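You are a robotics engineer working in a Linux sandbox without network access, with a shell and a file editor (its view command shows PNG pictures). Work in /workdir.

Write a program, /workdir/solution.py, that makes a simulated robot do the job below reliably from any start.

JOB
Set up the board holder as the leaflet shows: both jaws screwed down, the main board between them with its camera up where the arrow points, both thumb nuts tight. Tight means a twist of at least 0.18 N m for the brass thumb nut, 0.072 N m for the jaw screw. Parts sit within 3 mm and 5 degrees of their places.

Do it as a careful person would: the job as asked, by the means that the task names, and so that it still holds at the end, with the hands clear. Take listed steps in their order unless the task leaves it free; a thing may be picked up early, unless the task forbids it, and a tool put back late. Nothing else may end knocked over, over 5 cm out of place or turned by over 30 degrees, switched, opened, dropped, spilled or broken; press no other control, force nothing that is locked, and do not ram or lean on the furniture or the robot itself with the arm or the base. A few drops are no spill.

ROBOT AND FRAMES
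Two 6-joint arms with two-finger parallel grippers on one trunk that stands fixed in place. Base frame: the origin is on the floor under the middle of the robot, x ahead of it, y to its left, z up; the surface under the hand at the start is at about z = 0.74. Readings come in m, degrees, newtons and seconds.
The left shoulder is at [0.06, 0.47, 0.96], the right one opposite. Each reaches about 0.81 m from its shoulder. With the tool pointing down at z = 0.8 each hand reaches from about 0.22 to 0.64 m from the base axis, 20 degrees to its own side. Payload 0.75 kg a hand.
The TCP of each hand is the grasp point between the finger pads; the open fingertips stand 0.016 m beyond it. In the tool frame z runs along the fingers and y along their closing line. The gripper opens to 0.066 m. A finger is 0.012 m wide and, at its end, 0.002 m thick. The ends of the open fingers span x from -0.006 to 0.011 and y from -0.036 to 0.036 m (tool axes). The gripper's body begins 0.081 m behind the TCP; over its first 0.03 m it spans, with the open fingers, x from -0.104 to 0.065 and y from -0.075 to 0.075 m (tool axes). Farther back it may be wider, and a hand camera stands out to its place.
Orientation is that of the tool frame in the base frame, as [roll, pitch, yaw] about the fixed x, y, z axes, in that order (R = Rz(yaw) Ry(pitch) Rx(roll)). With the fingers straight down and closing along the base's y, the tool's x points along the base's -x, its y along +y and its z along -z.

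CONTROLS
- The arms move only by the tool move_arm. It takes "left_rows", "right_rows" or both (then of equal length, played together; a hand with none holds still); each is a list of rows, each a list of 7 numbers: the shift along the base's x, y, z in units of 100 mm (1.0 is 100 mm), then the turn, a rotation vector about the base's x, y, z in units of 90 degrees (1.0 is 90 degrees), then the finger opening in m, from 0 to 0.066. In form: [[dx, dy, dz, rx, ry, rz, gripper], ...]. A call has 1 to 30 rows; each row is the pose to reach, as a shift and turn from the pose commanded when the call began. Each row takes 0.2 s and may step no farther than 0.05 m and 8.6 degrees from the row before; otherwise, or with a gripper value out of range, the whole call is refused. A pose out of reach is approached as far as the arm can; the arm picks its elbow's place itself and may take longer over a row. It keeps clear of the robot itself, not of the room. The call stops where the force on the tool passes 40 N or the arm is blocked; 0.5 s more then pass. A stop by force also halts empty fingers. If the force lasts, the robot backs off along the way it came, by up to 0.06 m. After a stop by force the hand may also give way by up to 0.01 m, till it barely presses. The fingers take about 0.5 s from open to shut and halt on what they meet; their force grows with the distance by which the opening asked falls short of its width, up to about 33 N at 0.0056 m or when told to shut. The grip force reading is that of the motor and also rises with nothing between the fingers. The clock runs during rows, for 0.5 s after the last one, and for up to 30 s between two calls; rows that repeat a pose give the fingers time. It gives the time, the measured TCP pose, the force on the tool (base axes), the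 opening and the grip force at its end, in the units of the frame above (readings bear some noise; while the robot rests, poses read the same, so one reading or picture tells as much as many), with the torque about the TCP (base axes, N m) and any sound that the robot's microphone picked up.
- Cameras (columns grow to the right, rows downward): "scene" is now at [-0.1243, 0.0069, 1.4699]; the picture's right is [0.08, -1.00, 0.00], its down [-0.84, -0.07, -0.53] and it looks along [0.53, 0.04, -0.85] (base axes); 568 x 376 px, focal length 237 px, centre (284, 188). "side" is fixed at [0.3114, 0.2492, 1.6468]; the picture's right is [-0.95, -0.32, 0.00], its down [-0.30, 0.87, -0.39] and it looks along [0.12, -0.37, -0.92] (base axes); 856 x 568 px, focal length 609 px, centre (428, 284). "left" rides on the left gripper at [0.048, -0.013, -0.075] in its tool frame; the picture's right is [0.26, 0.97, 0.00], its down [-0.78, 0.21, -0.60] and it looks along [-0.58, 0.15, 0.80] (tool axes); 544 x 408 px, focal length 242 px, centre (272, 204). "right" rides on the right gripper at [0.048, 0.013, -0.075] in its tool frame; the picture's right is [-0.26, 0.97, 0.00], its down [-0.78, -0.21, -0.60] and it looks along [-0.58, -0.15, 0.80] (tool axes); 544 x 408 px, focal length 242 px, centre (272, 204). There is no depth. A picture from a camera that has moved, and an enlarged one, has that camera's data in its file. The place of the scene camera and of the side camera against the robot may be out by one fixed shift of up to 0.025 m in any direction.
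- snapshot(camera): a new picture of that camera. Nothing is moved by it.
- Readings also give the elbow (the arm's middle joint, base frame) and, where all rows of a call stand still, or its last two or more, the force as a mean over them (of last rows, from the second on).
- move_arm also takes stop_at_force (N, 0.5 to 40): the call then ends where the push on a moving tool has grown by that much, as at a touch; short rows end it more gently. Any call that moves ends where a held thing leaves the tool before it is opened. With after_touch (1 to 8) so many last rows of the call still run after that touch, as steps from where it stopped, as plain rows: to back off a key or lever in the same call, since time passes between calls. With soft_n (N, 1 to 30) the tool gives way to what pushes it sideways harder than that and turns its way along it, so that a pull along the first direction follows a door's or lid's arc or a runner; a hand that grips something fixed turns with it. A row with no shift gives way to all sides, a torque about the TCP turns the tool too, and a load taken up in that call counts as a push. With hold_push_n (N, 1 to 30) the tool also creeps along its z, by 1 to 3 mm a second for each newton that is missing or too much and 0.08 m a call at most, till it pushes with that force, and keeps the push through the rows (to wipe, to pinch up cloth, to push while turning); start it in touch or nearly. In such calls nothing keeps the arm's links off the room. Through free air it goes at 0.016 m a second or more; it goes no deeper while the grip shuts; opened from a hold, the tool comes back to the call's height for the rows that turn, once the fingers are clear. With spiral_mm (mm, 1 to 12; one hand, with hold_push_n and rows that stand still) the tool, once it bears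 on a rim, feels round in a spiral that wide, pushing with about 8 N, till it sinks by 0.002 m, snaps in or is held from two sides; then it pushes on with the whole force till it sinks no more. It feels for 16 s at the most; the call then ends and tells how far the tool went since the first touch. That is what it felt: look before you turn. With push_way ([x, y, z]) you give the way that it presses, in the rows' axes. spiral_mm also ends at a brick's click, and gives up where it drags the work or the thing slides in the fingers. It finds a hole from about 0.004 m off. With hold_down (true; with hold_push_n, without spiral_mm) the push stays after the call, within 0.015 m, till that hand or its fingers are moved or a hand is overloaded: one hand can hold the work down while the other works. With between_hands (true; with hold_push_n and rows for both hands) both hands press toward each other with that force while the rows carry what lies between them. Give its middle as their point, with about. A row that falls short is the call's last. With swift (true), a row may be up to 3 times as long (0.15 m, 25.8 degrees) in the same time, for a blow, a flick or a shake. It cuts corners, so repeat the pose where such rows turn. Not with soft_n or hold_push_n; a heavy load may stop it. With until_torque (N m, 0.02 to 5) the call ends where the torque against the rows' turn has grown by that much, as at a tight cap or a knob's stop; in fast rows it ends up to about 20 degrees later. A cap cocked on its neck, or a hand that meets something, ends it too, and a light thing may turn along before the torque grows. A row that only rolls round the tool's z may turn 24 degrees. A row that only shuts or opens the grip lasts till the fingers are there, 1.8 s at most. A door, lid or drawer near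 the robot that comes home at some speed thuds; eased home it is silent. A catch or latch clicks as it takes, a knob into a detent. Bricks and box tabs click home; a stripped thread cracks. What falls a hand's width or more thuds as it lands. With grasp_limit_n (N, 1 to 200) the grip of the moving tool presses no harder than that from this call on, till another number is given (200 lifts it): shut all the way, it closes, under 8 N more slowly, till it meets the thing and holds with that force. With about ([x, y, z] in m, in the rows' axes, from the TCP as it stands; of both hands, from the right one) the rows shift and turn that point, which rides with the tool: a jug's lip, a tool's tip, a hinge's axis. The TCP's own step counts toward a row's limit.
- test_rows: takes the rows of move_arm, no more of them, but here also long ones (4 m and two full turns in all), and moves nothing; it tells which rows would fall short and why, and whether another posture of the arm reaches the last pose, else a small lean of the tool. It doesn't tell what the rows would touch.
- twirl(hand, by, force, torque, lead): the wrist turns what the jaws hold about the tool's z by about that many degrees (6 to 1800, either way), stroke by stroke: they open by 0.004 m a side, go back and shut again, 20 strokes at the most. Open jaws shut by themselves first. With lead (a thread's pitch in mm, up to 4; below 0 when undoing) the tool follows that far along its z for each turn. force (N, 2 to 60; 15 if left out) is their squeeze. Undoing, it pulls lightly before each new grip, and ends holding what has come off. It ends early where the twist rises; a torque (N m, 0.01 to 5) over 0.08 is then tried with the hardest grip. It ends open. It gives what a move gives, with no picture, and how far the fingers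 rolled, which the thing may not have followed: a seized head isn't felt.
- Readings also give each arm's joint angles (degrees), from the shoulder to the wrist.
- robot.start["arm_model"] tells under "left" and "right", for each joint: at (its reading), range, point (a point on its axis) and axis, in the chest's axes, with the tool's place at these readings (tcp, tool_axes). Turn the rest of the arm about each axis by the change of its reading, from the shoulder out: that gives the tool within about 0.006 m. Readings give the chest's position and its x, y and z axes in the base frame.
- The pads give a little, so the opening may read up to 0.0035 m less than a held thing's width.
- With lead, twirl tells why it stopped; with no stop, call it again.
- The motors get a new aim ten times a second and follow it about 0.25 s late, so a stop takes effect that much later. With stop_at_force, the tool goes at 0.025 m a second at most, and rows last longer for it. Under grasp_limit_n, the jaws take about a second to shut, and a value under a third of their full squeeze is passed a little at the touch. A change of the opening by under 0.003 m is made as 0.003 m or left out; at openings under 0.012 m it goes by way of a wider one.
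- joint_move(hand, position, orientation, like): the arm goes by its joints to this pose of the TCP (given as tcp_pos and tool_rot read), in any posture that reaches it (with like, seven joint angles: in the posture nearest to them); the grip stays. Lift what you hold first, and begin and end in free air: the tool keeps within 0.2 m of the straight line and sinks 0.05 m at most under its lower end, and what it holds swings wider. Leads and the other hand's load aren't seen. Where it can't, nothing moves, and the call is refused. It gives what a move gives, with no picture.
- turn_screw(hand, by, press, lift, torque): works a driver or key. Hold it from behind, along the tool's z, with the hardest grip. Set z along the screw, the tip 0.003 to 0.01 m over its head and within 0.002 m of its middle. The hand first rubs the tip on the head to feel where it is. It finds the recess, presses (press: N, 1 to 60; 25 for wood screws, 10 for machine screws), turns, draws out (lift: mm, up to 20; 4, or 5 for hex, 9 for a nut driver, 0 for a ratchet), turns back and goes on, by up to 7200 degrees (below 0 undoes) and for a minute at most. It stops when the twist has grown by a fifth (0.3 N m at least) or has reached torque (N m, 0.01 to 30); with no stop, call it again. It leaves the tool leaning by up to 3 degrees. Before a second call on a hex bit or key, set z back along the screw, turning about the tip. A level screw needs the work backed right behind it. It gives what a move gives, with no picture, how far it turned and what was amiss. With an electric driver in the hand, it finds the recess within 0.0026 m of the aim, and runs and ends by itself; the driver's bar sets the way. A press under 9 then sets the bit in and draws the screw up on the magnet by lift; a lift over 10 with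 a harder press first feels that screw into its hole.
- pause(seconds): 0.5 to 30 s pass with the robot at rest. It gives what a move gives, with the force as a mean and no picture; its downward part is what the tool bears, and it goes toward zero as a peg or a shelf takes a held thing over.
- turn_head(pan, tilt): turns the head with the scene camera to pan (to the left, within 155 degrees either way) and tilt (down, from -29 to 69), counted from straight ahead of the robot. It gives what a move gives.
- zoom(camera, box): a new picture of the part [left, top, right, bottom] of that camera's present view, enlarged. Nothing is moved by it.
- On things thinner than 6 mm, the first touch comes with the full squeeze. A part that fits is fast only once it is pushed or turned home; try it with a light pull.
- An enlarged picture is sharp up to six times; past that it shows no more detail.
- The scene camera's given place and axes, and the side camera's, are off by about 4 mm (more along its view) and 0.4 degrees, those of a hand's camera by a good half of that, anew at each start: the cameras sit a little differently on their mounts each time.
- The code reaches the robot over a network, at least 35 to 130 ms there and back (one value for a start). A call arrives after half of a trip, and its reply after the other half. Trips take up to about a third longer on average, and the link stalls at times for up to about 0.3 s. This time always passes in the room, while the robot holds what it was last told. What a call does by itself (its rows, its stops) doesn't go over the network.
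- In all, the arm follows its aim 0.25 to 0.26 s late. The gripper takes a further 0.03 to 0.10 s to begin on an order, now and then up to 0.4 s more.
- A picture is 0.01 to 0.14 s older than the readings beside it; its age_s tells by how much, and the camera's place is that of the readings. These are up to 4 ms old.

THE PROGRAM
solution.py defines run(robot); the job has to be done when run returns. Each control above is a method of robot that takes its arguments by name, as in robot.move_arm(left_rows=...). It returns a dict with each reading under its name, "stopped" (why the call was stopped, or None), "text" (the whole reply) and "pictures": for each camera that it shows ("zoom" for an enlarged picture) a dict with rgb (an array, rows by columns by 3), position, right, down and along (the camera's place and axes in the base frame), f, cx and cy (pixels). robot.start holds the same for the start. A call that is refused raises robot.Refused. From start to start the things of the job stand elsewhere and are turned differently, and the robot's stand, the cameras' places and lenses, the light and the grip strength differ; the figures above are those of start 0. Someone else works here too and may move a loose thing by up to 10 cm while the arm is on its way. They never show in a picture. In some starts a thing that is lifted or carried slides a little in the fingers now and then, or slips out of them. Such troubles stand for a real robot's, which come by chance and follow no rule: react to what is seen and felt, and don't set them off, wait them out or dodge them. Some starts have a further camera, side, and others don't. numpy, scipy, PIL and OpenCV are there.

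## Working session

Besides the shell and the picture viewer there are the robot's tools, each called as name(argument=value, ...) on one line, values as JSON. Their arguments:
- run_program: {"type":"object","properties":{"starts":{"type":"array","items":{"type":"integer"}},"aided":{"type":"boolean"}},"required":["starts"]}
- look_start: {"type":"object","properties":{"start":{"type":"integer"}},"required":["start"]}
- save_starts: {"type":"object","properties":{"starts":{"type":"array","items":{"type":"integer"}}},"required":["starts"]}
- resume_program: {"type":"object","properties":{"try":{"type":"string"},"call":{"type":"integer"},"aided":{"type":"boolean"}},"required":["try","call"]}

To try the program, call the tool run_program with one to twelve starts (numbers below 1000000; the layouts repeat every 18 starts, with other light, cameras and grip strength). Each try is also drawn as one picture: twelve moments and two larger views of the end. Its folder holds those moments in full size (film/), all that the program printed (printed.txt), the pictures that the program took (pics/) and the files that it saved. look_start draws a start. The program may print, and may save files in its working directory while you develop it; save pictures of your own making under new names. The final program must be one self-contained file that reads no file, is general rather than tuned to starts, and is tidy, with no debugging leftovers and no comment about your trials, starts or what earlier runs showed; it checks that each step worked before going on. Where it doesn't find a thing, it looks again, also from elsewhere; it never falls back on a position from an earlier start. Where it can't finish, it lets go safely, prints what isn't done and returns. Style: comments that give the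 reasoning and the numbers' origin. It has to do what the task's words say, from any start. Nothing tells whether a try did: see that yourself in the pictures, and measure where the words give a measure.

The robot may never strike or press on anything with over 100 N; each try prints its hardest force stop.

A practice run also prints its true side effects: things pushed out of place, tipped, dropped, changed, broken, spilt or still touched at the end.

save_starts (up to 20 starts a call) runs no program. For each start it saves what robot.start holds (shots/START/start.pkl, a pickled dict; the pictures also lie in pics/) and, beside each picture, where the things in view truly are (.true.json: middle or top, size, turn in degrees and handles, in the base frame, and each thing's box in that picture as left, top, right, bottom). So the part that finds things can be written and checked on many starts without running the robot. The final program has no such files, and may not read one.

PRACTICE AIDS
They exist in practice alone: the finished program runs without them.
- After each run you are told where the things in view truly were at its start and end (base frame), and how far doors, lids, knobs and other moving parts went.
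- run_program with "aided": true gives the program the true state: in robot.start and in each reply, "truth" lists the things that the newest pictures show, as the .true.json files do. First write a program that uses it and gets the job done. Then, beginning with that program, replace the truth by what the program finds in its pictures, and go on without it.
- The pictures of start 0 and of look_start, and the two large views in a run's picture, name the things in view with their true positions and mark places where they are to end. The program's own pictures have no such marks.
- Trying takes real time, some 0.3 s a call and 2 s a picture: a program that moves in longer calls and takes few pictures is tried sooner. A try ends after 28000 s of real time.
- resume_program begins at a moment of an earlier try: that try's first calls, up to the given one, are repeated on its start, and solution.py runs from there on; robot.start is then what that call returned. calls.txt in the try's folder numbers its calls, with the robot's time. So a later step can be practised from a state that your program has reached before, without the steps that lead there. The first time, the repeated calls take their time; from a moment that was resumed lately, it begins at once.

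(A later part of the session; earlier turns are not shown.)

```bash
cd /workdir; cat src/h_hands.py src/i_job.py hook.py dev.py
```

```text
# ----------------------------------------------------------------------------------------------
# Handling: taking a part, setting it into its seat, and turning it
# ----------------------------------------------------------------------------------------------

LEVEL = (0.006, 0.006)   # radians by which a part that stands flat may seem to tilt


class Hands(Planner):
    def check(self, arm, reply=None):
        if arm.held and arm.width < arm.gripped - 4:
            arm.held = None
            raise Trouble("it slipped out of the fingers")
        if reply and reply["stopped"]:
            raise Trouble("the %s arm was stopped: %s" % (arm.side, reply["stopped"]))

    def rise(self, arm):
        """Straight up to the carrying height, or by the shoulder alone at the end of the reach."""
        low = min([lowest(gripper(round(arm.width)), arm.pose)]
                  + [lowest(thing.shape.solids, thing.pose) for thing in [arm.held] if thing])
        lack = TABLE + CARRY - low
        if lack > 8 and arm.outline(lifted(arm.pose, lack)) is not None:
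            self.check(arm, arm.go(lifted(arm.pose, lack / 4), lifted(arm.pose, lack)))
        elif lack > 8:
            self.check(arm, arm.drive([arm.q - np.eye(6)[1] * lack / 700 * k for k in (0.3, 1)]))

    def travel(self, arm, T, grip=None):
        """Over to T, coming down on it from the carrying height."""
        for other in self.arms:
            if other is not arm:
                self.park(other)
        self.rise(arm)
        low = min([lowest(gripper(round(arm.width)), T)]
                  + [lowest(thing.shape.solids, T @ arm.hold) for thing in [arm.held] if thing])
        over = lifted(T, max(0.0, TABLE + CARRY - low))
        over = over if arm.outline(over) is not None else lifted(T, max(0.0, TABLE + STUD_TOP + 5 - low))
        arm.parked = False
        self.check(arm, arm.drive(self.route(arm, over) + [arm.joints(P) for P in between(over, T, 20)], grip))

    def park(self, arm):
        """Beside the mat, out of the head's view and of the other arm's way."""
        if not arm.parked:
            self.rise(arm)
            self.check(arm, arm.drive(self.route(arm, frame(posture(0, 0), (300, arm.sign * 400, 980)))))
            arm.parked = True

    def find_fingers(self, arm, view, reach):
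        """The fingers' outline tells where the hand's camera truly sits against them."""
        view.blockers, tool = [], inv(arm.eye)
        seen = fit(view, fingers_shape(arm.width), tool, reach, (tool, spread(2.5, rad(0.3))))
        self.note("eye", seen.share, gap(inv(seen.pose), arm.eye)[:3])
        if seen.share > 0.85:
            arm.eye = inv(seen.pose)

    def calibrate(self, arm):
        """Looks at the holder from three sides, from so far off that no error can bring a knock."""
        point, probe = carry(self.holder.pose, UP * PLATE), Thing(HOLDER, None)
        bearing, good = np.arctan2(*(point - arm.shoulder)[1::-1]), 0
        for swing in rad([0, 35, -35, 70, -70]):
            # The fingers hide the middle of the picture, so the holder is put a little under it.
            axes = [posture(bearing + swing, lean) for lean in rad([10, 20, 30, 40])]
            poses = [frame(R, point - R @ (arm.eye[:3, 3] + 220 * unit([-0.42, arm.sign * 0.08, 0.9]))) for R in axes]
            costs = [self.effort(arm, T, OPEN, probe) + 99 * (self.room(shift(25) @ T, OPEN)[1] < 19) for T in poses]
            if min(costs) < 20 and good < 3:
                self.travel(arm, poses[np.argmin(costs)], OPEN)
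                good += self.register(self.picture(arm), 15 if good else 60)
        if not good:
            raise Trouble("the %s hand's camera doesn't make out the holder" % arm.side)
        arm.calibrated = True

    def spot(self, arm, thing, mm):
        """Finds a loose part in the hand's picture, within so many mm of where it should be."""
        base = thing.base or thing
        if base in self.fitted:
            self.register(self.picture(arm))
        view = self.picture(arm, thing.middle, 2 * base.shape.solids[0].radius + 4 * mm + 20)
        if base not in self.fitted:
            tilt = (0.04, 0.04) if base.shape is BOARD else LEVEL
            seen = self.match(view, base, (mm, mm, min(mm, 1.5)), (*tilt, mm / 60), 4 * mm * (mm > 3))
            self.note("spot", seen.share, gap(seen.place, base.pose), view=view, things=[(base, seen.place)])
            if not seen.good:
                raise Trouble("it isn't where it was")
            thing.pose, base.pose = seen.place @ inv(base.pose) @ thing.pose, seen.place
        if thing.base:
            seen = self.match(view, thing, (0.3, 0.3, 0.5), (0.03, 0.03, 0.001))
            self.note("on base", seen.share, gap(seen.place, thing.pose), view=view, things=[(thing, seen.place)])
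            if seen.share < 0.55:
                raise Trouble("it isn't where it was")
            thing.pose = seen.place

    def inspect(self, arm, view):
        """Finds how the part sits in the fingers. It can slide and swing between the pads only."""
        thing, pads = arm.held, arm.pose @ shift(*TIP - UP * 2)
        loose = (1.5, 0.4, 1.5), (0.02, 0.06, 0.03), pads
        seen = self.match(view, thing, *loose[:2], axes=pads)
        if seen.share < 0.8:
            slides = [frame(exp([0, swing, 0]), (x, 0, z)) for swing in rad(np.arange(-36, 37, 9))
                      for x, z in ((0, 0), (4, 0), (-4, 0), (0, 4))]
            seen = self.recognise(view, thing, [pads @ slide @ inv(pads) @ thing.pose for slide in slides], *loose)
        self.note("held", seen.share, seen.count, gap(seen.place, thing.pose), view=view, things=[(thing, seen.place)])
        if seen.good:
            arm.hold = inv(arm.pose) @ seen.place
            arm.update()
        return seen.good

    def close_up(self, arm):
        return self.picture(arm, arm.held.middle, 3 * arm.held.shape.solids[0].radius + 20)

    def pick(self, arm, thing, grasp):
        def at(z):
            return lifted(thing.pose @ grasp.pose, z)

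        self.travel(arm, at(45), grasp.opening)
        self.spot(arm, thing, 6)
        self.check(arm, arm.go(at(30), at(15)))
        self.spot(arm, thing, 1.5)
        for z in (7, 3, 0, 0):
            if z or norm(gap(arm.pose, at(0))[:3]) > 1:
                arm.creep(at(z), TIP)
        if thing.shape is BOARD or tilt_of(thing.pose) > 1:   # so low that the tips have to touch down
            arm.go(lifted(arm.truly(arm.goal)[0], at(-1.5)[2, 3] - arm.pose[2, 3]), pressing=True)
        miss = inv(arm.pose) @ at(0)
        arm.pinch(0)
        self.note("grip", gap(miss, np.eye(4)), arm.width, arm.squeeze)
        if not -4 < arm.width - grasp.width < 2.5:
            arm.pinch(grasp.opening)
            raise Trouble("the fingers didn't get hold of it")
        # Closing centres the part between the pads and squares it up to them.
        arm.held, arm.gripped, arm.opening, thing.base = thing, arm.width, grasp.opening, None
        arm.hold = shift(*(carry(miss, TIP) - TIP) * (1, 0, 1)) @ inv(grasp.pose)
        self.check(arm, arm.go(*(lifted(arm.pose, z) for z in (3, 7, 12, 18, 30))))
        if not self.inspect(arm, self.close_up(arm)):
            raise Trouble("it doesn't sit in the fingers as it should")

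    def sink(self, arm, off, depth, step=1.5, give=2.6):
        """Feels down by short steps till the point that off() tells of is so deep, or is held up:
        it then trails its aim by give, which is a push of some 2 N."""
        level = off()[2]
        while off()[2] > -depth:
            level -= step
            aim = shift(*-0.6 * off()[:2], -step) @ arm.truly(arm.goal)[0]
            self.check(arm, arm.go(aim, pressing=True))
            self.note(" sink", level, off())
            if off()[2] - level > give:
                return False
        return True

    def let_go(self, arm):
        arm.ease()
        arm.pinch(arm.opening)
        arm.held = None
        arm.go(lifted(arm.pose, 6), lifted(arm.pose, 25))

    def put(self, arm, seat):
        """Sets the held part into its seat; it stays in the fingers."""
        thing = arm.held
        pose = min(seat.poses, key=lambda pose: self.effort(arm, pose @ inv(arm.hold), arm.opening, thing))
        bottom = carry(pose, seat.point)
        mouth = bottom + UP * seat.entry

        def at(z):
            return shift(*(mouth - bottom + UP * z)) @ pose @ inv(arm.hold)

        def off():
            return carry(thing.pose, seat.point) - mouth

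        def look():
            self.register(self.picture(arm))
            view = self.close_up(arm) if thing.shape is not SCREW else self.picture(arm, mouth + UP * 6, 75)
            self.inspect(arm, view)
            if seat.guide.shape is JAW:
                seen = self.match(view, seat.guide, 0.7, (*LEVEL, 0.02))
                self.note("guide", seen.share, gap(seen.place, seat.guide.pose), view=view, things=[(seat.guide, seen.place)])
                mouth[:] = carry(seen.place if seen.good else seat.guide.pose, (HOLE_X - JAW_X, 0, JAW_HIGH))

        self.travel(arm, at(20))
        if seat.guide is None:
            self.check(arm, arm.go(at(10), at(5)))
            self.sink(arm, off, 8, 2, 3.2)
            return
        look()
        for attempt in range(10):
            self.check(arm, arm.go(at(7)))
            look()
            for z in (4, 2.5, 2.5, 2.5, 2.5, 2.5):
                arm.creep(at(z), carry(arm.hold, seat.point))
                self.note(" aim", off())
                if z < 3 and norm(off()[:2]) < 0.35:
                    break
            if self.sink(arm, off, min(4.0, seat.entry - 1.5)):
                break
            look()
            self.note("blocked", off())
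            arm.go(lifted(arm.pose, 3))
        else:
            raise Trouble("it doesn't go in")
        mouth[:2] = bottom[:2]
        if seat.entry > 14:
            self.check(arm, arm.go(at(-10), at(7 - seat.entry)))
        self.sink(arm, off, seat.entry + 3, 2, 3.2)
        self.note("down", off(), seat.entry)

    def gauge(self, arm, thing, pose, mm, turn):
        """Looks at a part on the holder that should be at about this pose."""
        self.register(self.picture(arm))
        view = self.picture(arm, carry(pose, thing.shape.solids[0].middle), 3 * thing.shape.solids[0].radius + 20)
        seen = self.match(view, thing, mm, turn, pose=pose)
        self.note("gauge", seen.share, gap(seen.place, pose), view=view, things=[(thing, seen.place)])
        return seen

    def tighten(self, thing):
        nut = thing.shape is NUT
        pitch, torque, width, opening = (1.0, 0.24, 2 * NUT_R, 36) if nut else (0.8, 0.08, 2 * HEAD_R, 17)
        home = TABLE + DECK + (1 if nut else -SHANK)
        x, y = thing.pose[:2, 3]

        def span(z):
            return (z + 6, z + NUT_HIGH) if nut else (max(z + SHANK - 1.5, TABLE + DECK + 0.7), z + SHANK + HEAD)

        arm, lean, first, last = self.sweep(thing, *span(home), opening)
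        arc = np.linspace(first, last, round(deg(first - last) / 7.5) + 1)

        def at(heading, z=0.0):
            return lifted(pinch_pose(x, y, *span(thing.pose[2, 3]), heading, lean), z)

        def measure():
            seen = self.gauge(arm, thing, thing.pose, (0.15, 0.15, 1.5), (0.01, 0.01, 0.001))
            if seen.good:
                thing.pose = shift(x, y, max(home, seen.place[2, 3]))
            return seen.good

        self.ready(arm)
        for heading in (last, first):
            self.travel(arm, at(heading, 22), opening)
            measure()
        arm.go(at(first, 8), at(first, 3))
        turned, stops = 0.0, 0
        while turned < rad(360 * 12):
            for _ in range(3):
                arm.creep(at(first), TIP)
                if norm(carry(arm.pose, TIP) - carry(at(first), TIP)) < 1:
                    break
            miss = carry(arm.pose, TIP) - carry(at(first), TIP)
            arm.pinch(0)
            held, before = arm.width, arm.pose
            fall = pitch * (first - arc) / 2 / np.pi + 1.2
            reply = arm.follow([at(h, -z) for h, z in zip(arc[1:], fall[1:])], pressing=True, until_torque=torque)
            step = wrap(yaw_of(before @ inv(arm.pose)) - 1.5) + 1.5
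            self.note("stroke", deg(step), miss, held, arm.width, carry(arm.pose, TIP) - carry(at(first - step), TIP), arm.torque, reply["stopped"])
            turned += step
            thing.pose = shift(x, y, max(home, thing.pose[2, 3] - pitch * step / 2 / np.pi))
            stops += bool(reply["stopped"])
            arm.ease()
            arm.pinch(opening)
            if stops >= 3:
                break
            arm.follow([at(h, 2.5) for h in np.linspace(first - step, first, int(deg(step) / 7.5) + 2)])
            if turned // (2 * np.pi) > (turned - step) // (2 * np.pi) or reply["stopped"]:
                measure()
        arm.go(lifted(arm.pose, 6), lifted(arm.pose, 25))
        measure()
        self.note("tight", deg(turned), thing.pose[2, 3] - home)

    def ready(self, arm):
        if not arm.calibrated:
            self.calibrate(arm)


# ----------------------------------------------------------------------------------------------
# The job, in the leaflet's order
# ----------------------------------------------------------------------------------------------

class Job(Hands):
    def look_round(self, pan=0, tilt=52):
        for arm in self.arms:
            self.park(arm)
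        chart = self.overview(pan, tilt)
        if self.holder is None:
            if not self.find_holder(chart):
                raise Trouble("the holder isn't in view")
            chart = self.overview(pan, tilt)
        if self.leaflet is None and not self.find_leaflet(chart):
            raise Trouble("the leaflet isn't in view")
        self.survey(chart)
        self.note("survey", [(thing.shape.name, thing.middle.round()) for thing in self.loose])

    def leg(self, shape, seat):
        """Takes a loose part to the seat, or to a halt if no hand reaches both ends."""
        self.look_round()
        things = [thing for thing in self.loose if thing.shape is shape]
        if not things:
            raise Trouble("no loose %s is in view" % shape.name)
        if shape is not SCREW:   # the one on the seat's side
            things = [max(things, key=lambda thing: thing.pose[1, 3] * (seat.pose - self.holder.pose)[1, 3])]
        thing, arm, grasp, pose, to = self.plan(things, seat)
        while not arm.calibrated:
            self.calibrate(arm)
            thing, arm, grasp, pose, to = self.plan(things, seat)
        thing.pose = pose
        self.pick(arm, thing, grasp)
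        self.put(arm, to)
        self.let_go(arm)
        if to.guide is not None:
            seen = self.gauge(arm, thing, flat(*to.pose[:3, 3], yaw_of(thing.pose)), 1.5, 0.03)
            thing.pose, thing.base = to.pose, to.guide
            if shape is JAW:
                thing.pose = flat(*seen.place[:2, 3], to.pose[2, 3], yaw_of(seen.place))
        if to is seat:
            self.loose.remove(thing)
            self.fitted.append(thing)
            return thing

    def lay_down(self, arm):
        thing = arm.held
        halts = [halt for halt in self.halts(thing) if halt.guide is None]
        self.put(arm, min(halts, key=lambda halt: min(self.effort(arm, pose @ inv(arm.hold), arm.opening, thing)
                                                      for pose in halt.poses)))
        self.let_go(arm)

    def bring(self, shape, seat):
        for attempt in range(8):
            try:
                thing = self.leg(shape, seat)
                if thing:
                    return thing
            except Trouble as trouble:
                print("The %s: %s." % (shape.name, trouble))
                for arm in self.arms:
                    if arm.held:
                        self.lay_down(arm)
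        raise Trouble("the %s isn't in its place" % shape.name)

    def work(self):
        for arm in self.arms:
            self.find_fingers(arm, arm.lens, (24, 12, 6, 3, 2))
        self.look_round()
        H = self.holder.pose
        jaws = [self.bring(JAW, Seat(JAW, H @ flat(k * JAW_X, 0, PLATE, np.pi * (k < 0)), self.holder,
                                     STUD_TOP - PLATE, (STUD_X - JAW_X, 0, 0))) for k in (-1, 1)]
        for jaw in jaws[::-1]:
            self.tighten(self.bring(SCREW, self.hole(jaw)))
        self.bring(BOARD, Seat(BOARD, H @ shift(z=DECK), self.holder, BRACKET))
        for k in (-1, 1):
            self.tighten(self.bring(NUT, Seat(NUT, H @ shift(k * STUD_X, 0, 33.3), self.holder, STUD_TOP - 33.3)))
        for arm in self.arms:
            self.park(arm)


def run(robot):
    Job(robot).work()
"""development logging around the source parts"""
exec(open('/workdir/dev.py').read())
import traceback
_n=[0];_log=open('log.txt','w');_t0=time.time();_calls=[0,0.0]
def _fmt(w):
    if isinstance(w,np.ndarray) and w.shape==(6,): w=w*[1,1,1,57.3,57.3,57.3]
    if isinstance(w,np.ndarray): return '['+' '.join('%.2f'%x if abs(w).max()<.9 else '%.1f'%x for x in w.ravel())+']'
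    if isinstance(w,(float,np.floating)): return '%.2f'%w
    if isinstance(w,(list,tuple)): return '('+' '.join(map(_fmt,w))+')'
    return str(w)[:190]
def _note(self,*words,view=None,things=()):
    if words[0]=='survey': words=('survey',' '.join('%s(%d,%d,%d)'%(n[-3:],*p) for n,p in words[1]))
    line=' '.join(map(_fmt,words))
    if view is not None:
        _n[0]+=1;line+=' #%d'%_n[0]
        im=draw(view,[(t.shape,inv(view.camera)@p,self.hiders(view,t)) for t,p in things],text='%d %s'%(_n[0],words[0]))
        Image.fromarray(im).save('d%03d.jpg'%_n[0],quality=88)
    _log.write('c%d %s\n'%(_calls[0],line));_log.flush()
Planner.note=_note
_call=Bench.call
def call(self,control,**a):
    r=_call(self,control,**a);_calls[0]+=1;_calls[1]=r.get('clock',_calls[1]);self.last=r
    if 'truth' in r: self.truth=r['truth']
    return r
Bench.call=call
_reg=Bench.register
def register(self,view,span=0):
    old=view.arm.pose;g=_reg(self,view,span);self.note('reg',view.arm.side[0],g,gap(view.arm.pose,old),HL(view.arm.pose),**({} if g else dict(view=view,things=[(self.holder,self.holder.pose)])));return g
Bench.register=register
def _wrap(name):
    f=getattr(Job,name)
    def g(self,*a,**k):
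        self.note('==',name,*[x.side if isinstance(x,Arm) else x.shape.name if isinstance(x,Thing) else HL(a[1].pose@x.pose) if isinstance(x,Grasp) else x.pose[:3,3] if isinstance(x,Seat) else '' for x in a],'t=%d/%d'%(_calls[1],time.time()-_t0))
        try: return f(self,*a,**k)
        except Trouble as e: self.note('!!',name,e);raise
    setattr(Job,name,g)
for _m in('pick','put','tighten','calibrate'): _wrap(_m)
_run=run
def run(robot):
    try: _run(robot)
    except BaseException: s=traceback.format_exc();_log.write(s);print(s[-250:])
    _log.write('end t=%d/%d\n'%(_calls[1],time.time()-_t0));_log.flush()
"""loads the source parts for offline work"""
import glob,pickle,sys,os,time,json
for _f in sorted(glob.glob('/workdir/src/[a-y]_*.py')): exec(compile(open(_f).read(),_f,'exec'))
from PIL import Image
np.set_printoptions(precision=2,suppress=True,linewidth=200)
def draw(view,items,sc=1,crop=None,text=''):
    im=cv2.resize(np.clip(view.rgb,0,255).astype(np.uint8),None,fx=sc,fy=sc,interpolation=cv2.INTER_CUBIC)
    for it in items:
        shape,pose=it[:2];others=it[2] if len(it)>2 else ()
        gr=max(1,shape.rough*view.f/norm(pose[:3,3]));fd=find_edges(view,shape,pose,round(2*gr),others)
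        if fd is None: continue
        off=misfit(view,pose,fd)[0]
        for u,o in zip(view.pixel(carry(pose,fd[0][:,:3])),off):
            cv2.circle(im,tuple(((u*sc-.5)*16).astype(int)),14,(0,255,0) if abs(o)<gr else (255,0,0),-1,cv2.LINE_AA,4)
    if crop is not None: im=im[int(crop[1]*sc):int(crop[3]*sc),int(crop[0]*sc):int(crop[2]*sc)].copy()
    cv2.putText(im,text,(4,14),0,.5,(255,0,255),1)
    return im
def sheet(ims,cols,out='/tmp/a.png'):
    h=max(i.shape[0] for i in ims);w=max(i.shape[1] for i in ims)
    M=np.zeros((h*((len(ims)+cols-1)//cols),w*cols,3),np.uint8)
    for k,i in enumerate(ims): M[k//cols*h:k//cols*h+i.shape[0],k%cols*w:k%cols*w+i.shape[1]]=i
    Image.fromarray(M).save(out)
def loadpic(path):
    p=json.load(open(path[:-4]+'.json'));p={k:np.array(v) if isinstance(v,list) else v for k,v in p.items()}
    p['rgb']=np.array(Image.open(path).convert('RGB'));return p
def rectify(view,pose,xs,ys,z,res):
    X,Y=np.meshgrid(np.arange(xs[0],xs[1],1/res),np.arange(ys[1],ys[0],-1/res))
    return np.clip(view.colour(view.pixel(carry(pose,np.stack([X,Y,X*0+z],-1)))),0,255).astype(np.uint8)
LAY={0:(486,-28),1:(387,-78),2:(387,-78),9:(387,-78),3:(536,25),5:(536,25),17:(536,25),4:(537,-127),6:(436,22),7:(536,-78),14:(536,-78),8:(437,-78),10:(437,-28),11:(586,-78),15:(586,-78),12:(486,-77),13:(536,-28),16:(486,73)}
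def P6(T): return np.r_[T[:3,3],deg(yaw_of(T)),deg(tilt_of(T))].round(1)
def G6(A,B): return (gap(A,B)*[1,1,1,57.3,57.3,57.3]).round(2)
def tip_at(p,heading,lean):
    R=posture(heading,lean);return frame(R,np.asarray(p)-R@TIP)
def txt(r): return [l for l in r['text'].split('\n') if not l.startswith(('left','right','clock','chest','head'))]
def HL(T):
    y=T[:3,1];h=np.arctan2(-y[0],y[1]);return '(h%d l%d)'%(deg(h),deg(np.arctan2(T[:3,2]@[np.cos(h),np.sin(h),0],-T[2,2])))
```

```bash
cd /workdir; ls runs/030_start26 | head -60; ls runs/030_start26/pics | tail -60 | tr '\n' ' '; cat runs/030_start26/log.txt | cut -c1-150 | head -120
```

```text
calls.txt
d001.jpg
d002.jpg
d003.jpg
d004.jpg
d005.jpg
d006.jpg
d007.jpg
d008.jpg
d009.jpg
d010.jpg
d011.jpg
d012.jpg
d013.jpg
d014.jpg
d015.jpg
d016.jpg
d017.jpg
d018.jpg
d019.jpg
d020.jpg
d021.jpg
d022.jpg
d023.jpg
d024.jpg
d025.jpg
d026.jpg
d027.jpg
d028.jpg
d029.jpg
d030.jpg
film
film.png
log.txt
pics
printed.txt
solution.py
218_zoom.json 218_zoom.png 219_zoom.json 219_zoom.png 220_zoom.json 220_zoom.png 222_zoom.json 222_zoom.png 227_scene.json 227_scene.png 228_zoom.json 228_zoom.png 229_zoom.json 229_zoom.png 230_zoom.json 230_zoom.png 231_zoom.json 231_zoom.png 232_zoom.json 232_zoom.png 233_zoom.json 233_zoom.png 234_zoom.json 234_zoom.png 236_zoom.json 236_zoom.png 241_scene.json 241_scene.png 242_zoom.json 242_zoom.png 243_zoom.json 243_zoom.png 244_zoom.json 244_zoom.png 245_zoom.json 245_zoom.png 246_zoom.json 246_zoom.png 247_zoom.json 247_zoom.png 248_zoom.json 248_zoom.png 250_zoom.json 250_zoom.png 255_scene.json 255_scene.png 256_zoom.json 256_zoom.png 257_zoom.json 257_zoom.png 258_zoom.json 258_zoom.png 259_zoom.json 259_zoom.png 260_zoom.json 260_zoom.png 261_zoom.json 261_zoom.png 263_zoom.json 263_zoom.png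 c0 eye 1.00 [-2.4 1.5 0.3]
c0 eye 0.98 [0.5 2.8 -3.6]
c16 survey jaw(483,-280,741) jaw(435,192,743) nut(423,-371,746) nut(331,-209,747) ard(321,-30,740) ock(377,144,746) rew(377,126,752) rew(377,162,752)
c26 survey jaw(483,-280,741) jaw(434,191,744) nut(422,-370,746) nut(331,-209,746) ard(320,-30,742) ock(378,144,746) rew(378,126,752) rew(378,162,752)
c26 plan 0.21 left 60 True
c26 == calibrate left t=17/24
c28 reg l True [9.4 18.0 -1.1 2.9 1.8 -2.9] (h-57 l5)
c30 reg l True [0.0 -1.3 -0.1 0.1 -0.0 0.3] (h-19 l20)
c32 reg l True [0.69 -0.31 -0.82 -0.08 0.47 -0.26] (h-90 l19)
c32 plan 0.25 left 60 True
c32 == pick left jaw (h3 l10) t=35/34
c34 spot 0.99 [-1.2 -0.3 0.7 -0.4 0.2 -0.1] #1
c36 spot 1.00 [0.08 0.30 -0.03 -0.01 -0.15 0.04] #2
c41 grip [-2.1 -1.0 -0.2 0.6 -0.5 -0.1] 59.20 33.40
c43 held 0.99 211 [-0.33 0.06 -0.68 -0.34 -0.62 0.15] #3
c43 == put left [439.7 -2.9 753.8] t=49/42
c46 reg l True [0.26 0.12 0.47 0.03 0.00 0.02] (h-90 l8)
c47 held 0.93 200 [-0.09 0.11 0.14 0.38 -0.11 0.04] #4
c49 reg l True [-0.27 0.04 0.11 0.01 0.02 -0.03] (h-90 l9)
c50 held 0.92 197 [0.03 0.01 0.04 0.07 0.21 -0.01] #5
c51  aim [-0.4 -0.5 3.4]
c52  aim [-0.1 -0.5 4.0]
c53  aim [0.5 0.8 3.6]
c54  aim [-0.5 0.9 0.6]
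c55  aim [0.08 -0.16 0.77]
c56  sink -0.73 [-0.3 0.6 -1.6]
c57  sink -2.23 [0.8 -0.3 -2.2]
c58  sink -3.73 [-0.3 0.9 -9.9]
c60  sink -14.90 [0.5 -0.5 -14.6]
c61  sink -16.90 [0.4 -0.5 -15.6]
c62  sink -18.90 [0.1 0.2 -19.3]
c63  sink -20.90 [-0.4 -0.3 -20.7]
c64  sink -22.90 [-0.1 -0.1 -22.7]
c65  sink -24.90 [-0.1 0.5 -24.9]
c66  sink -26.90 [-0.1 -0.2 -27.4]
c67  sink -28.90 [-0.0 -0.3 -27.4]
c68  sink -30.90 [0.0 -0.4 -27.5]
c68 down [0.0 -0.4 -27.5] 27.20
c72 reg l True [0.29 -0.10 -0.28 -0.02 0.05 -0.02] (h-90 l10)
c73 gauge 0.99 [-0.13 -0.48 -0.58 -0.03 -0.59 0.11] #6
c83 survey jaw(483,-280,741) nut(422,-371,746) nut(331,-209,747) ard(321,-30,741) ock(378,144,746) rew(378,126,752) rew(378,162,752)
c83 plan -0.30 right 58 True
c83 == calibrate right t=81/70
c85 reg r True [1.8 8.2 0.2 0.5 -1.4 0.3] (h46 l10)
c87 reg r True [0.16 0.06 -0.15 -0.05 0.06 -0.06] (h81 l9)
c89 reg r True [0.14 0.51 0.56 -0.05 -0.06 0.03] (h11 l10)
c89 plan -0.30 right 58 True
c89 == pick right jaw (h-120 l0) t=96/79
c91 spot 1.00 [-3.5 0.7 3.5 0.2 0.2 -0.0] #7
c93 spot 1.00 [-0.04 0.00 0.08 -0.01 0.05 -0.02] #8
c98 grip [-1.5 -1.0 -0.1 -0.3 0.2 -0.2] 57.30 33.20
c100 held 0.99 227 [-0.32 -0.32 -0.04 -0.62 0.26 0.19] #9
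c100 == put right [439.1 -140.9 753.8] t=112/88
c105 reg r True [0.82 0.27 0.36 -0.13 0.20 -0.02] (h179 l0)
c106 held 0.98 226 [0.01 0.02 0.04 0.04 -0.05 -0.04] #10
c108 reg r True [0.00 0.23 -0.19 -0.02 0.01 0.01] (h179 l0)
c109 held 0.97 224 [0.0 -0.0 0.2 -0.1 -1.3 0.1] #11
c110  aim [1.0 0.2 5.4]
c111  aim [-1.4 0.3 2.2]
c112  aim [1.2 -0.1 2.6]
c113  aim [-0.0 1.3 2.6]
c114  aim [1.2 -0.1 3.4]
c115  aim [-1.3 -0.3 2.2]
c116  sink 0.66 [0.3 -0.8 2.4]
c117  sink -0.84 [-0.46 -0.18 0.09]
c118  sink -2.34 [0.1 1.0 -1.2]
c119  sink -3.84 [-0.7 -0.4 -4.5]
c121  sink -22.54 [-0.1 -0.2 -22.6]
c122  sink -24.54 [-0.1 0.2 -23.0]
c123  sink -26.54 [-0.0 0.6 -25.3]
c124  sink -28.54 [-0.0 0.7 -26.8]
c125  sink -30.54 [0.4 0.6 -28.0]
c126  sink -32.54 [0.4 0.6 -28.1]
c126 down [0.4 0.6 -28.1] 27.20
c130 reg r True [0.01 0.05 0.67 -0.07 -0.07 -0.01] (h179 l0)
c131 gauge 0.99 [-0.39 -0.09 -0.72 0.22 -0.75 -0.16] #12
c143 survey nut(423,-371,746) nut(331,-209,747) ard(320,-30,742) ock(377,144,746) rew(377,126,752) rew(377,162,752)
c143 plan 1.10 right 9.00 True
c143 == pick right screw (h59 l28) t=158/123
c145 spot 0.85 [-2.4 -0.6 1.8 0.1 -0.1 0.2] #13
c145 on base 0.56 [0.0 0.1 0.3 -0.8 1.2 -0.0] #14
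c147 spot 0.88 [0.20 0.14 0.13 0.08 -0.10 0.02] #15
c147 on base 0.45 [0.05 -0.00 0.16 -0.15 0.14 -0.00] #16
c147 !! pick it isn't where it was
c158 survey nut(422,-370,746) nut(331,-209,747) ard(321,-30,740) ock(377,144,746) rew(377,126,752) rew(377,162,752)
c158 plan 1.10 right 9.00 True
c158 == pick right screw (h59 l28) t=175/136
c160 spot 0.85 [-2.2 -0.4 1.6 0.1 -0.1 0.1] #17
c160 on base 0.53 [0.1 0.0 0.2 -1.0 1.1 -0.0] #18
c160 !! pick it isn't where it was
c171 survey nut(422,-370,746) nut(331,-209,747) ard(320,-30,742) ock(377,144,746) rew(377,126,752) rew(377,162,752)
c171 plan 1.10 right 9.00 True
c171 == pick right screw (h59 l28) t=191/149
c173 spot 0.85 [-2.5 -0.3 2.0 0.1 -0.1 0.2] #19
c173 on base 0.47 [0.1 0.1 0.2 -1.0 1.0 0.0] #20
c173 !! pick it isn't where it was
c183 survey nut(422,-370,747) nut(331,-209,746) ard(320,-30,742) ock(377,144,746) rew(377,126,752) rew(377,162,752)
c183 plan 1.10 right 9.00 True
c183 == pick right screw (h59 l28) t=208/161
c185 spot 0.84 [-2.3 -0.4 1.8 0.0 -0.1 0.2] #21
c185 on base 0.50 [0.1 0.1 0.3 -0.8 1.1 0.0] #22
c185 !! pick it isn't where it was
c196 survey nut(422,-370,747) nut(331,-210,746) ard(320,-30,742) ock(377,144,746) rew(377,126,752) rew(378,162,752)
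c196 plan 1.10 right 9.00 True
c196 == pick right screw (h59 l28) t=224/174
c198 spot 0.84 [-2.2 -0.4 2.1 0.0 -0.2 0.2] #23
c198 on base 0.50 [0.1 0.1 0.2 -1.2 1.2 0.0] #24
c198 !! pick it isn't where it was
c209 survey nut(422,-370,746) nut(331,-209,746) ard(320,-30,742) ock(378,144,746) rew(378,126,752) rew(378,162,752)
c209 plan 1.10 right 9.00 True
c209 == pick right screw (h59 l28) t=240/185
c211 spot 0.85 [-2.2 -0.6 2.1 -0.1 -0.2 0.1] #25
c211 on base 0.53 [0.1 0.1 0.3 -1.0 1.2 0.0] #26
c211 !! pick it isn't where it was
c222 survey nut(423,-371,746) nut(331,-209,746) ard(320,-30,742) ock(377,144,746) rew(377,126,752) rew(377,162,752)
c222 plan 1.10 right 9.00 True
c222 == pick right screw (h59 l28) t=255/197
c224 spot 0.84 [-2.2 -0.3 1.7 0.0 -0.1 0.1] #27
c224 on base 0.53 [0.1 0.1 0.2 -0.9 1.1 0.0] #28
c224 !! pick it isn't where it was
```

```bash
cd /workdir; cat tools/mont.py; rm -f /tmp/a.png; python tools/mont.py /tmp/a.png 3 1 runs/030_start26/d013.jpg runs/030_start26/d016.jpg runs/030_start26/d020.jpg runs/030_start26/d002.jpg runs/030_start26/d004.jpg runs/030_start26/d005.jpg
```

```text
#!/usr/bin/env python3
"""mont.py out cols scale files..."""
import sys
from PIL import Image, ImageDraw
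out,cols,sc=sys.argv[1],int(sys.argv[2]),float(sys.argv[3])
fs=sys.argv[4:]
ims=[Image.open(f).convert('RGB') for f in fs]
ims=[i.resize((int(i.width*sc),int(i.height*sc)),Image.LANCZOS) for i in ims]
w=max(i.width for i in ims);h=max(i.height for i in ims)
m=Image.new('RGB',(w*cols,h*((len(ims)+cols-1)//cols)))
for k,(i,f) in enumerate(zip(ims,fs)):
    ImageDraw.Draw(i).text((3,3),'/'.join(f.split('/')[-3:]),fill=(255,255,0))
    m.paste(i,((k%cols)*w,(k//cols)*h))
m.save(out)
```

View /tmp/a.png

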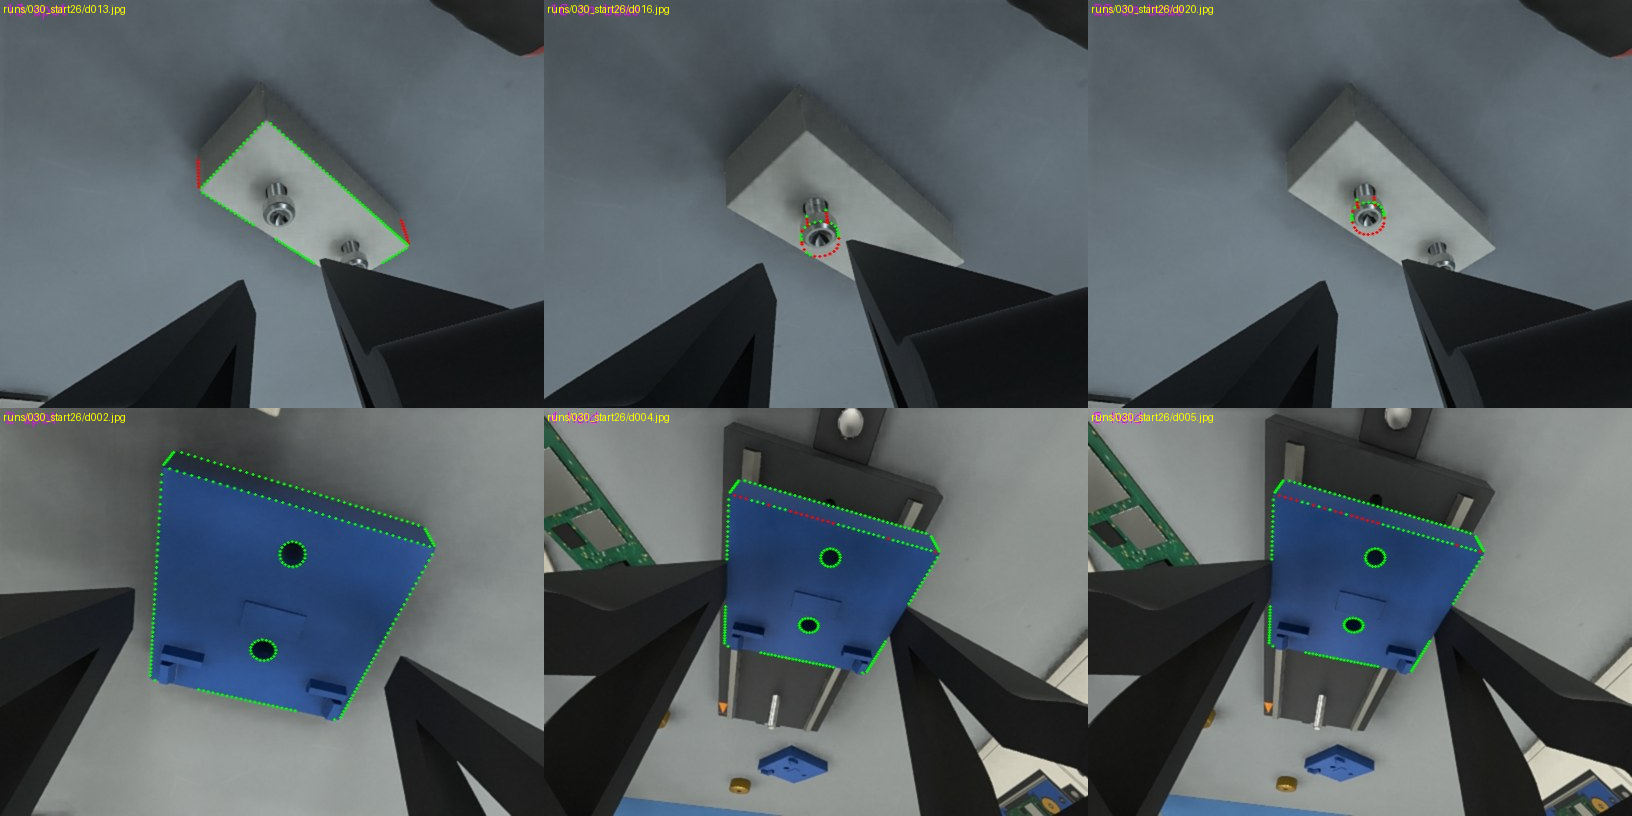

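```bash
cd /workdir; ls runs/ | tr '\n' ' '; for r in runs/0[12]*; do echo -n "$r:$(ls $r/pics | grep -c zoom.png) "; done; ls runs/030_start26/pics | grep -E '^(14[0-9]|15[0-9])' | tr '\n' ' '; ls probes* 2>/dev/null | head -30
```

```text
002_start12 003_start6 004_start6 004_start9 005_start6 006_start3 006_start6 007_start3 008_start3 009_start3 010_start10 010_start28 010_start46 011_start3 012_start3 013_start3 014_start1 015_start1 016_start15 016_start3 017_start1 018_start1 019_start1 020_start1 020_start19 021_start19 022_start19 023_start19 024_start2 024_start9 025_start2 025_start9 026_start2 027_start21 027_start22 027_start24 027_start25 027_start29 027_start32 027_start35 027_start46 027_start48 027_start51 028_start26 029_start26 030_start26 031_start19 031_start21 031_start26 032_start26 033_start26 034_start26 035_start26 036_start26 runs/010_start10:0 runs/010_start28:0 runs/010_start46:0 runs/011_start3:0 runs/012_start3:0 runs/013_start3:0 runs/014_start1:1 runs/015_start1:4 runs/016_start15:0 runs/016_start3:0 runs/017_start1:7 runs/018_start1:7 runs/019_start1:11 runs/020_start1:11 runs/020_start19:11 runs/021_start19:0 runs/022_start19:0 runs/023_start19:0 runs/024_start2:14 runs/024_start9:4 runs/025_start2:11 runs/025_start9:11 runs/026_start2:0 runs/027_start21:10 runs/027_start22:10 runs/027_start24:10 runs/027_start25:10 runs/027_start29:10 runs/027_start32:10 runs/027_start35:10 runs/027_start46:10 runs/027_start48:10 runs/027_start51:10 runs/028_start26:0 runs/029_start26:20 149_right.json 149_right.png 150_zoom.json 150_zoom.png 156_scene.json 156_scene.png 157_zoom.json 157_zoom.png 158_zoom.json 158_zoom.png 159_zoom.json 159_zoom.png ls: cannot access 'runs/021_start19/pics': No such file or directory
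```

```bash
cd /workdir; ls runs/030_start26/pics | grep png | tr '\n' ' '; python - <<'E'
import glob,json
for r in ('019_start1','020_start19','024_start2','025_start2','025_start9'):
    print(r,[(f.split('/')[-1][:3],round(json.load(open(f))['f'])) for f in sorted(glob.glob('runs/%s/pics/*zoom.json'%r))])
E
```

```text
000_left.png 000_right.png 000_scene.png 000_side.png 005_scene.png 006_zoom.png 007_zoom.png 009_scene.png 010_zoom.png 011_zoom.png 012_zoom.png 013_zoom.png 014_zoom.png 015_zoom.png 016_zoom.png 017_zoom.png 019_scene.png 020_zoom.png 021_zoom.png 022_zoom.png 023_zoom.png 024_zoom.png 025_zoom.png 026_zoom.png 027_zoom.png 030_left.png 032_left.png 035_left.png 038_zoom.png 040_zoom.png 048_zoom.png 052_left.png 053_zoom.png 055_left.png 056_zoom.png 081_left.png 082_zoom.png 087_scene.png 088_zoom.png 089_zoom.png 090_zoom.png 091_zoom.png 092_zoom.png 093_zoom.png 094_zoom.png 097_right.png 099_right.png 102_right.png 105_zoom.png 107_zoom.png 115_zoom.png 122_right.png 123_zoom.png 125_right.png 126_zoom.png 149_right.png 150_zoom.png 156_scene.png 157_zoom.png 158_zoom.png 159_zoom.png 160_zoom.png 161_zoom.png 162_zoom.png 163_zoom.png 166_zoom.png 168_zoom.png 172_scene.png 173_zoom.png 174_zoom.png 175_zoom.png 176_zoom.png 177_zoom.png 178_zoom.png 179_zoom.png 181_zoom.png 186_scene.png 187_zoom.png 188_zoom.png 189_zoom.png 190_zoom.png 191_zoom.png 192_zoom.png 193_zoom.png 195_zoom.png 200_scene.png 201_zoom.png 202_zoom.png 203_zoom.png 204_zoom.png 205_zoom.png 206_zoom.png 208_zoom.png 213_scene.png 214_zoom.png 215_zoom.png 216_zoom.png 217_zoom.png 218_zoom.png 219_zoom.png 220_zoom.png 222_zoom.png 227_scene.png 228_zoom.png 229_zoom.png 230_zoom.png 231_zoom.png 232_zoom.png 233_zoom.png 234_zoom.png 236_zoom.png 241_scene.png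 242_zoom.png 243_zoom.png 244_zoom.png 245_zoom.png 246_zoom.png 247_zoom.png 248_zoom.png 250_zoom.png 255_scene.png 256_zoom.png 257_zoom.png 258_zoom.png 259_zoom.png 260_zoom.png 261_zoom.png 263_zoom.png 019_start1 [('003', 374), ('012', 519), ('014', 431), ('022', 553), ('042', 603), ('044', 500), ('052', 1154), ('099', 668), ('144', 668), ('188', 668), ('229', 662)]
020_start19 [('003', 376), ('012', 500), ('015', 409), ('023', 535), ('042', 582), ('045', 485), ('053', 1121), ('084', 632), ('129', 635), ('173', 635), ('215', 635)]
024_start2 [('003', 374), ('012', 516), ('015', 436), ('023', 562), ('043', 372), ('052', 503), ('054', 431), ('062', 551), ('082', 347), ('084', 296), ('092', 385), ('111', 807), ('113', 671), ('121', 843)]
025_start2 [('003', 374), ('012', 379), ('019', 587), ('027', 374), ('034', 587), ('042', 370), ('062', 323), ('076', 324), ('082', 587), ('117', 405), ('123', 587)]
025_start9 [('004', 378), ('012', 392), ('019', 587), ('033', 379), ('040', 587), ('048', 381), ('069', 316), ('089', 328), ('095', 587), ('117', 416), ('124', 587)]
```

```bash
cd /workdir; rm -f /tmp/a.png; python tools/mont.py /tmp/a.png 3 1 runs/019_start1/pics/052_zoom.png runs/020_start19/pics/053_zoom.png runs/020_start19/pics/042_zoom.png runs/020_start19/pics/084_zoom.png runs/020_start19/pics/215_zoom.png runs/030_start26/pics/168_zoom.png
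```

```text
(no output)
```

View /tmp/a.png

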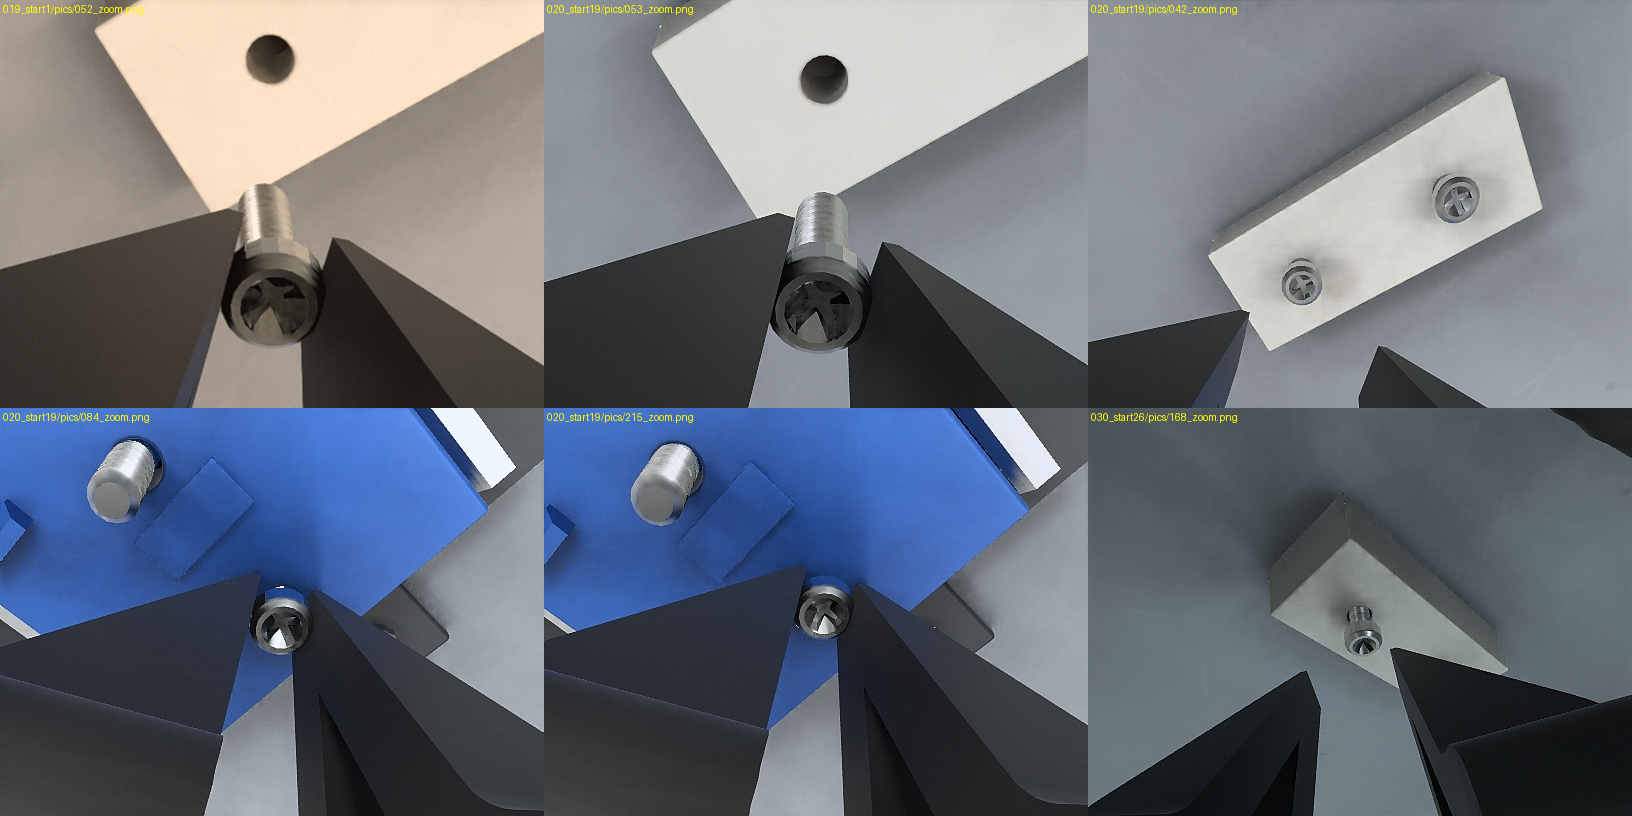

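```bash
cd /workdir; head -5 runs/030_start26/calls.txt | cut -c1-160; sed -n '140,150p' runs/030_start26/calls.txt | cut -c1-120; tail -2 runs/030_start26/calls.txt | cut -c1-120; tail -3 runs/030_start26/log.txt; head -3 runs/021_start19/calls.txt | cut -c1-150
```

```text
1 3.4 s move_arm
2 6.5 s move_arm
3 7.6 s turn_head
4 7.8 s snapshot
5 7.9 s zoom
140 159.3 s zoom
141 159.9 s zoom
142 160.3 s zoom
143 160.7 s zoom
144 166.9 s move_arm
145 167.0 s zoom
146 168.3 s move_arm
147 168.5 s zoom
148 169.6 s move_arm
149 174.5 s move_arm
150 175.7 s turn_head
235 280.5 s move_arm
236 280.6 s zoom
    raise Trouble("the %s isn't in its place" % shape.name)
<run_path>.Trouble: the screw isn't in its place
end t=280/212
1 2.5 s move_arm
2 4.9 s move_arm
3 5.0 s zoom
```

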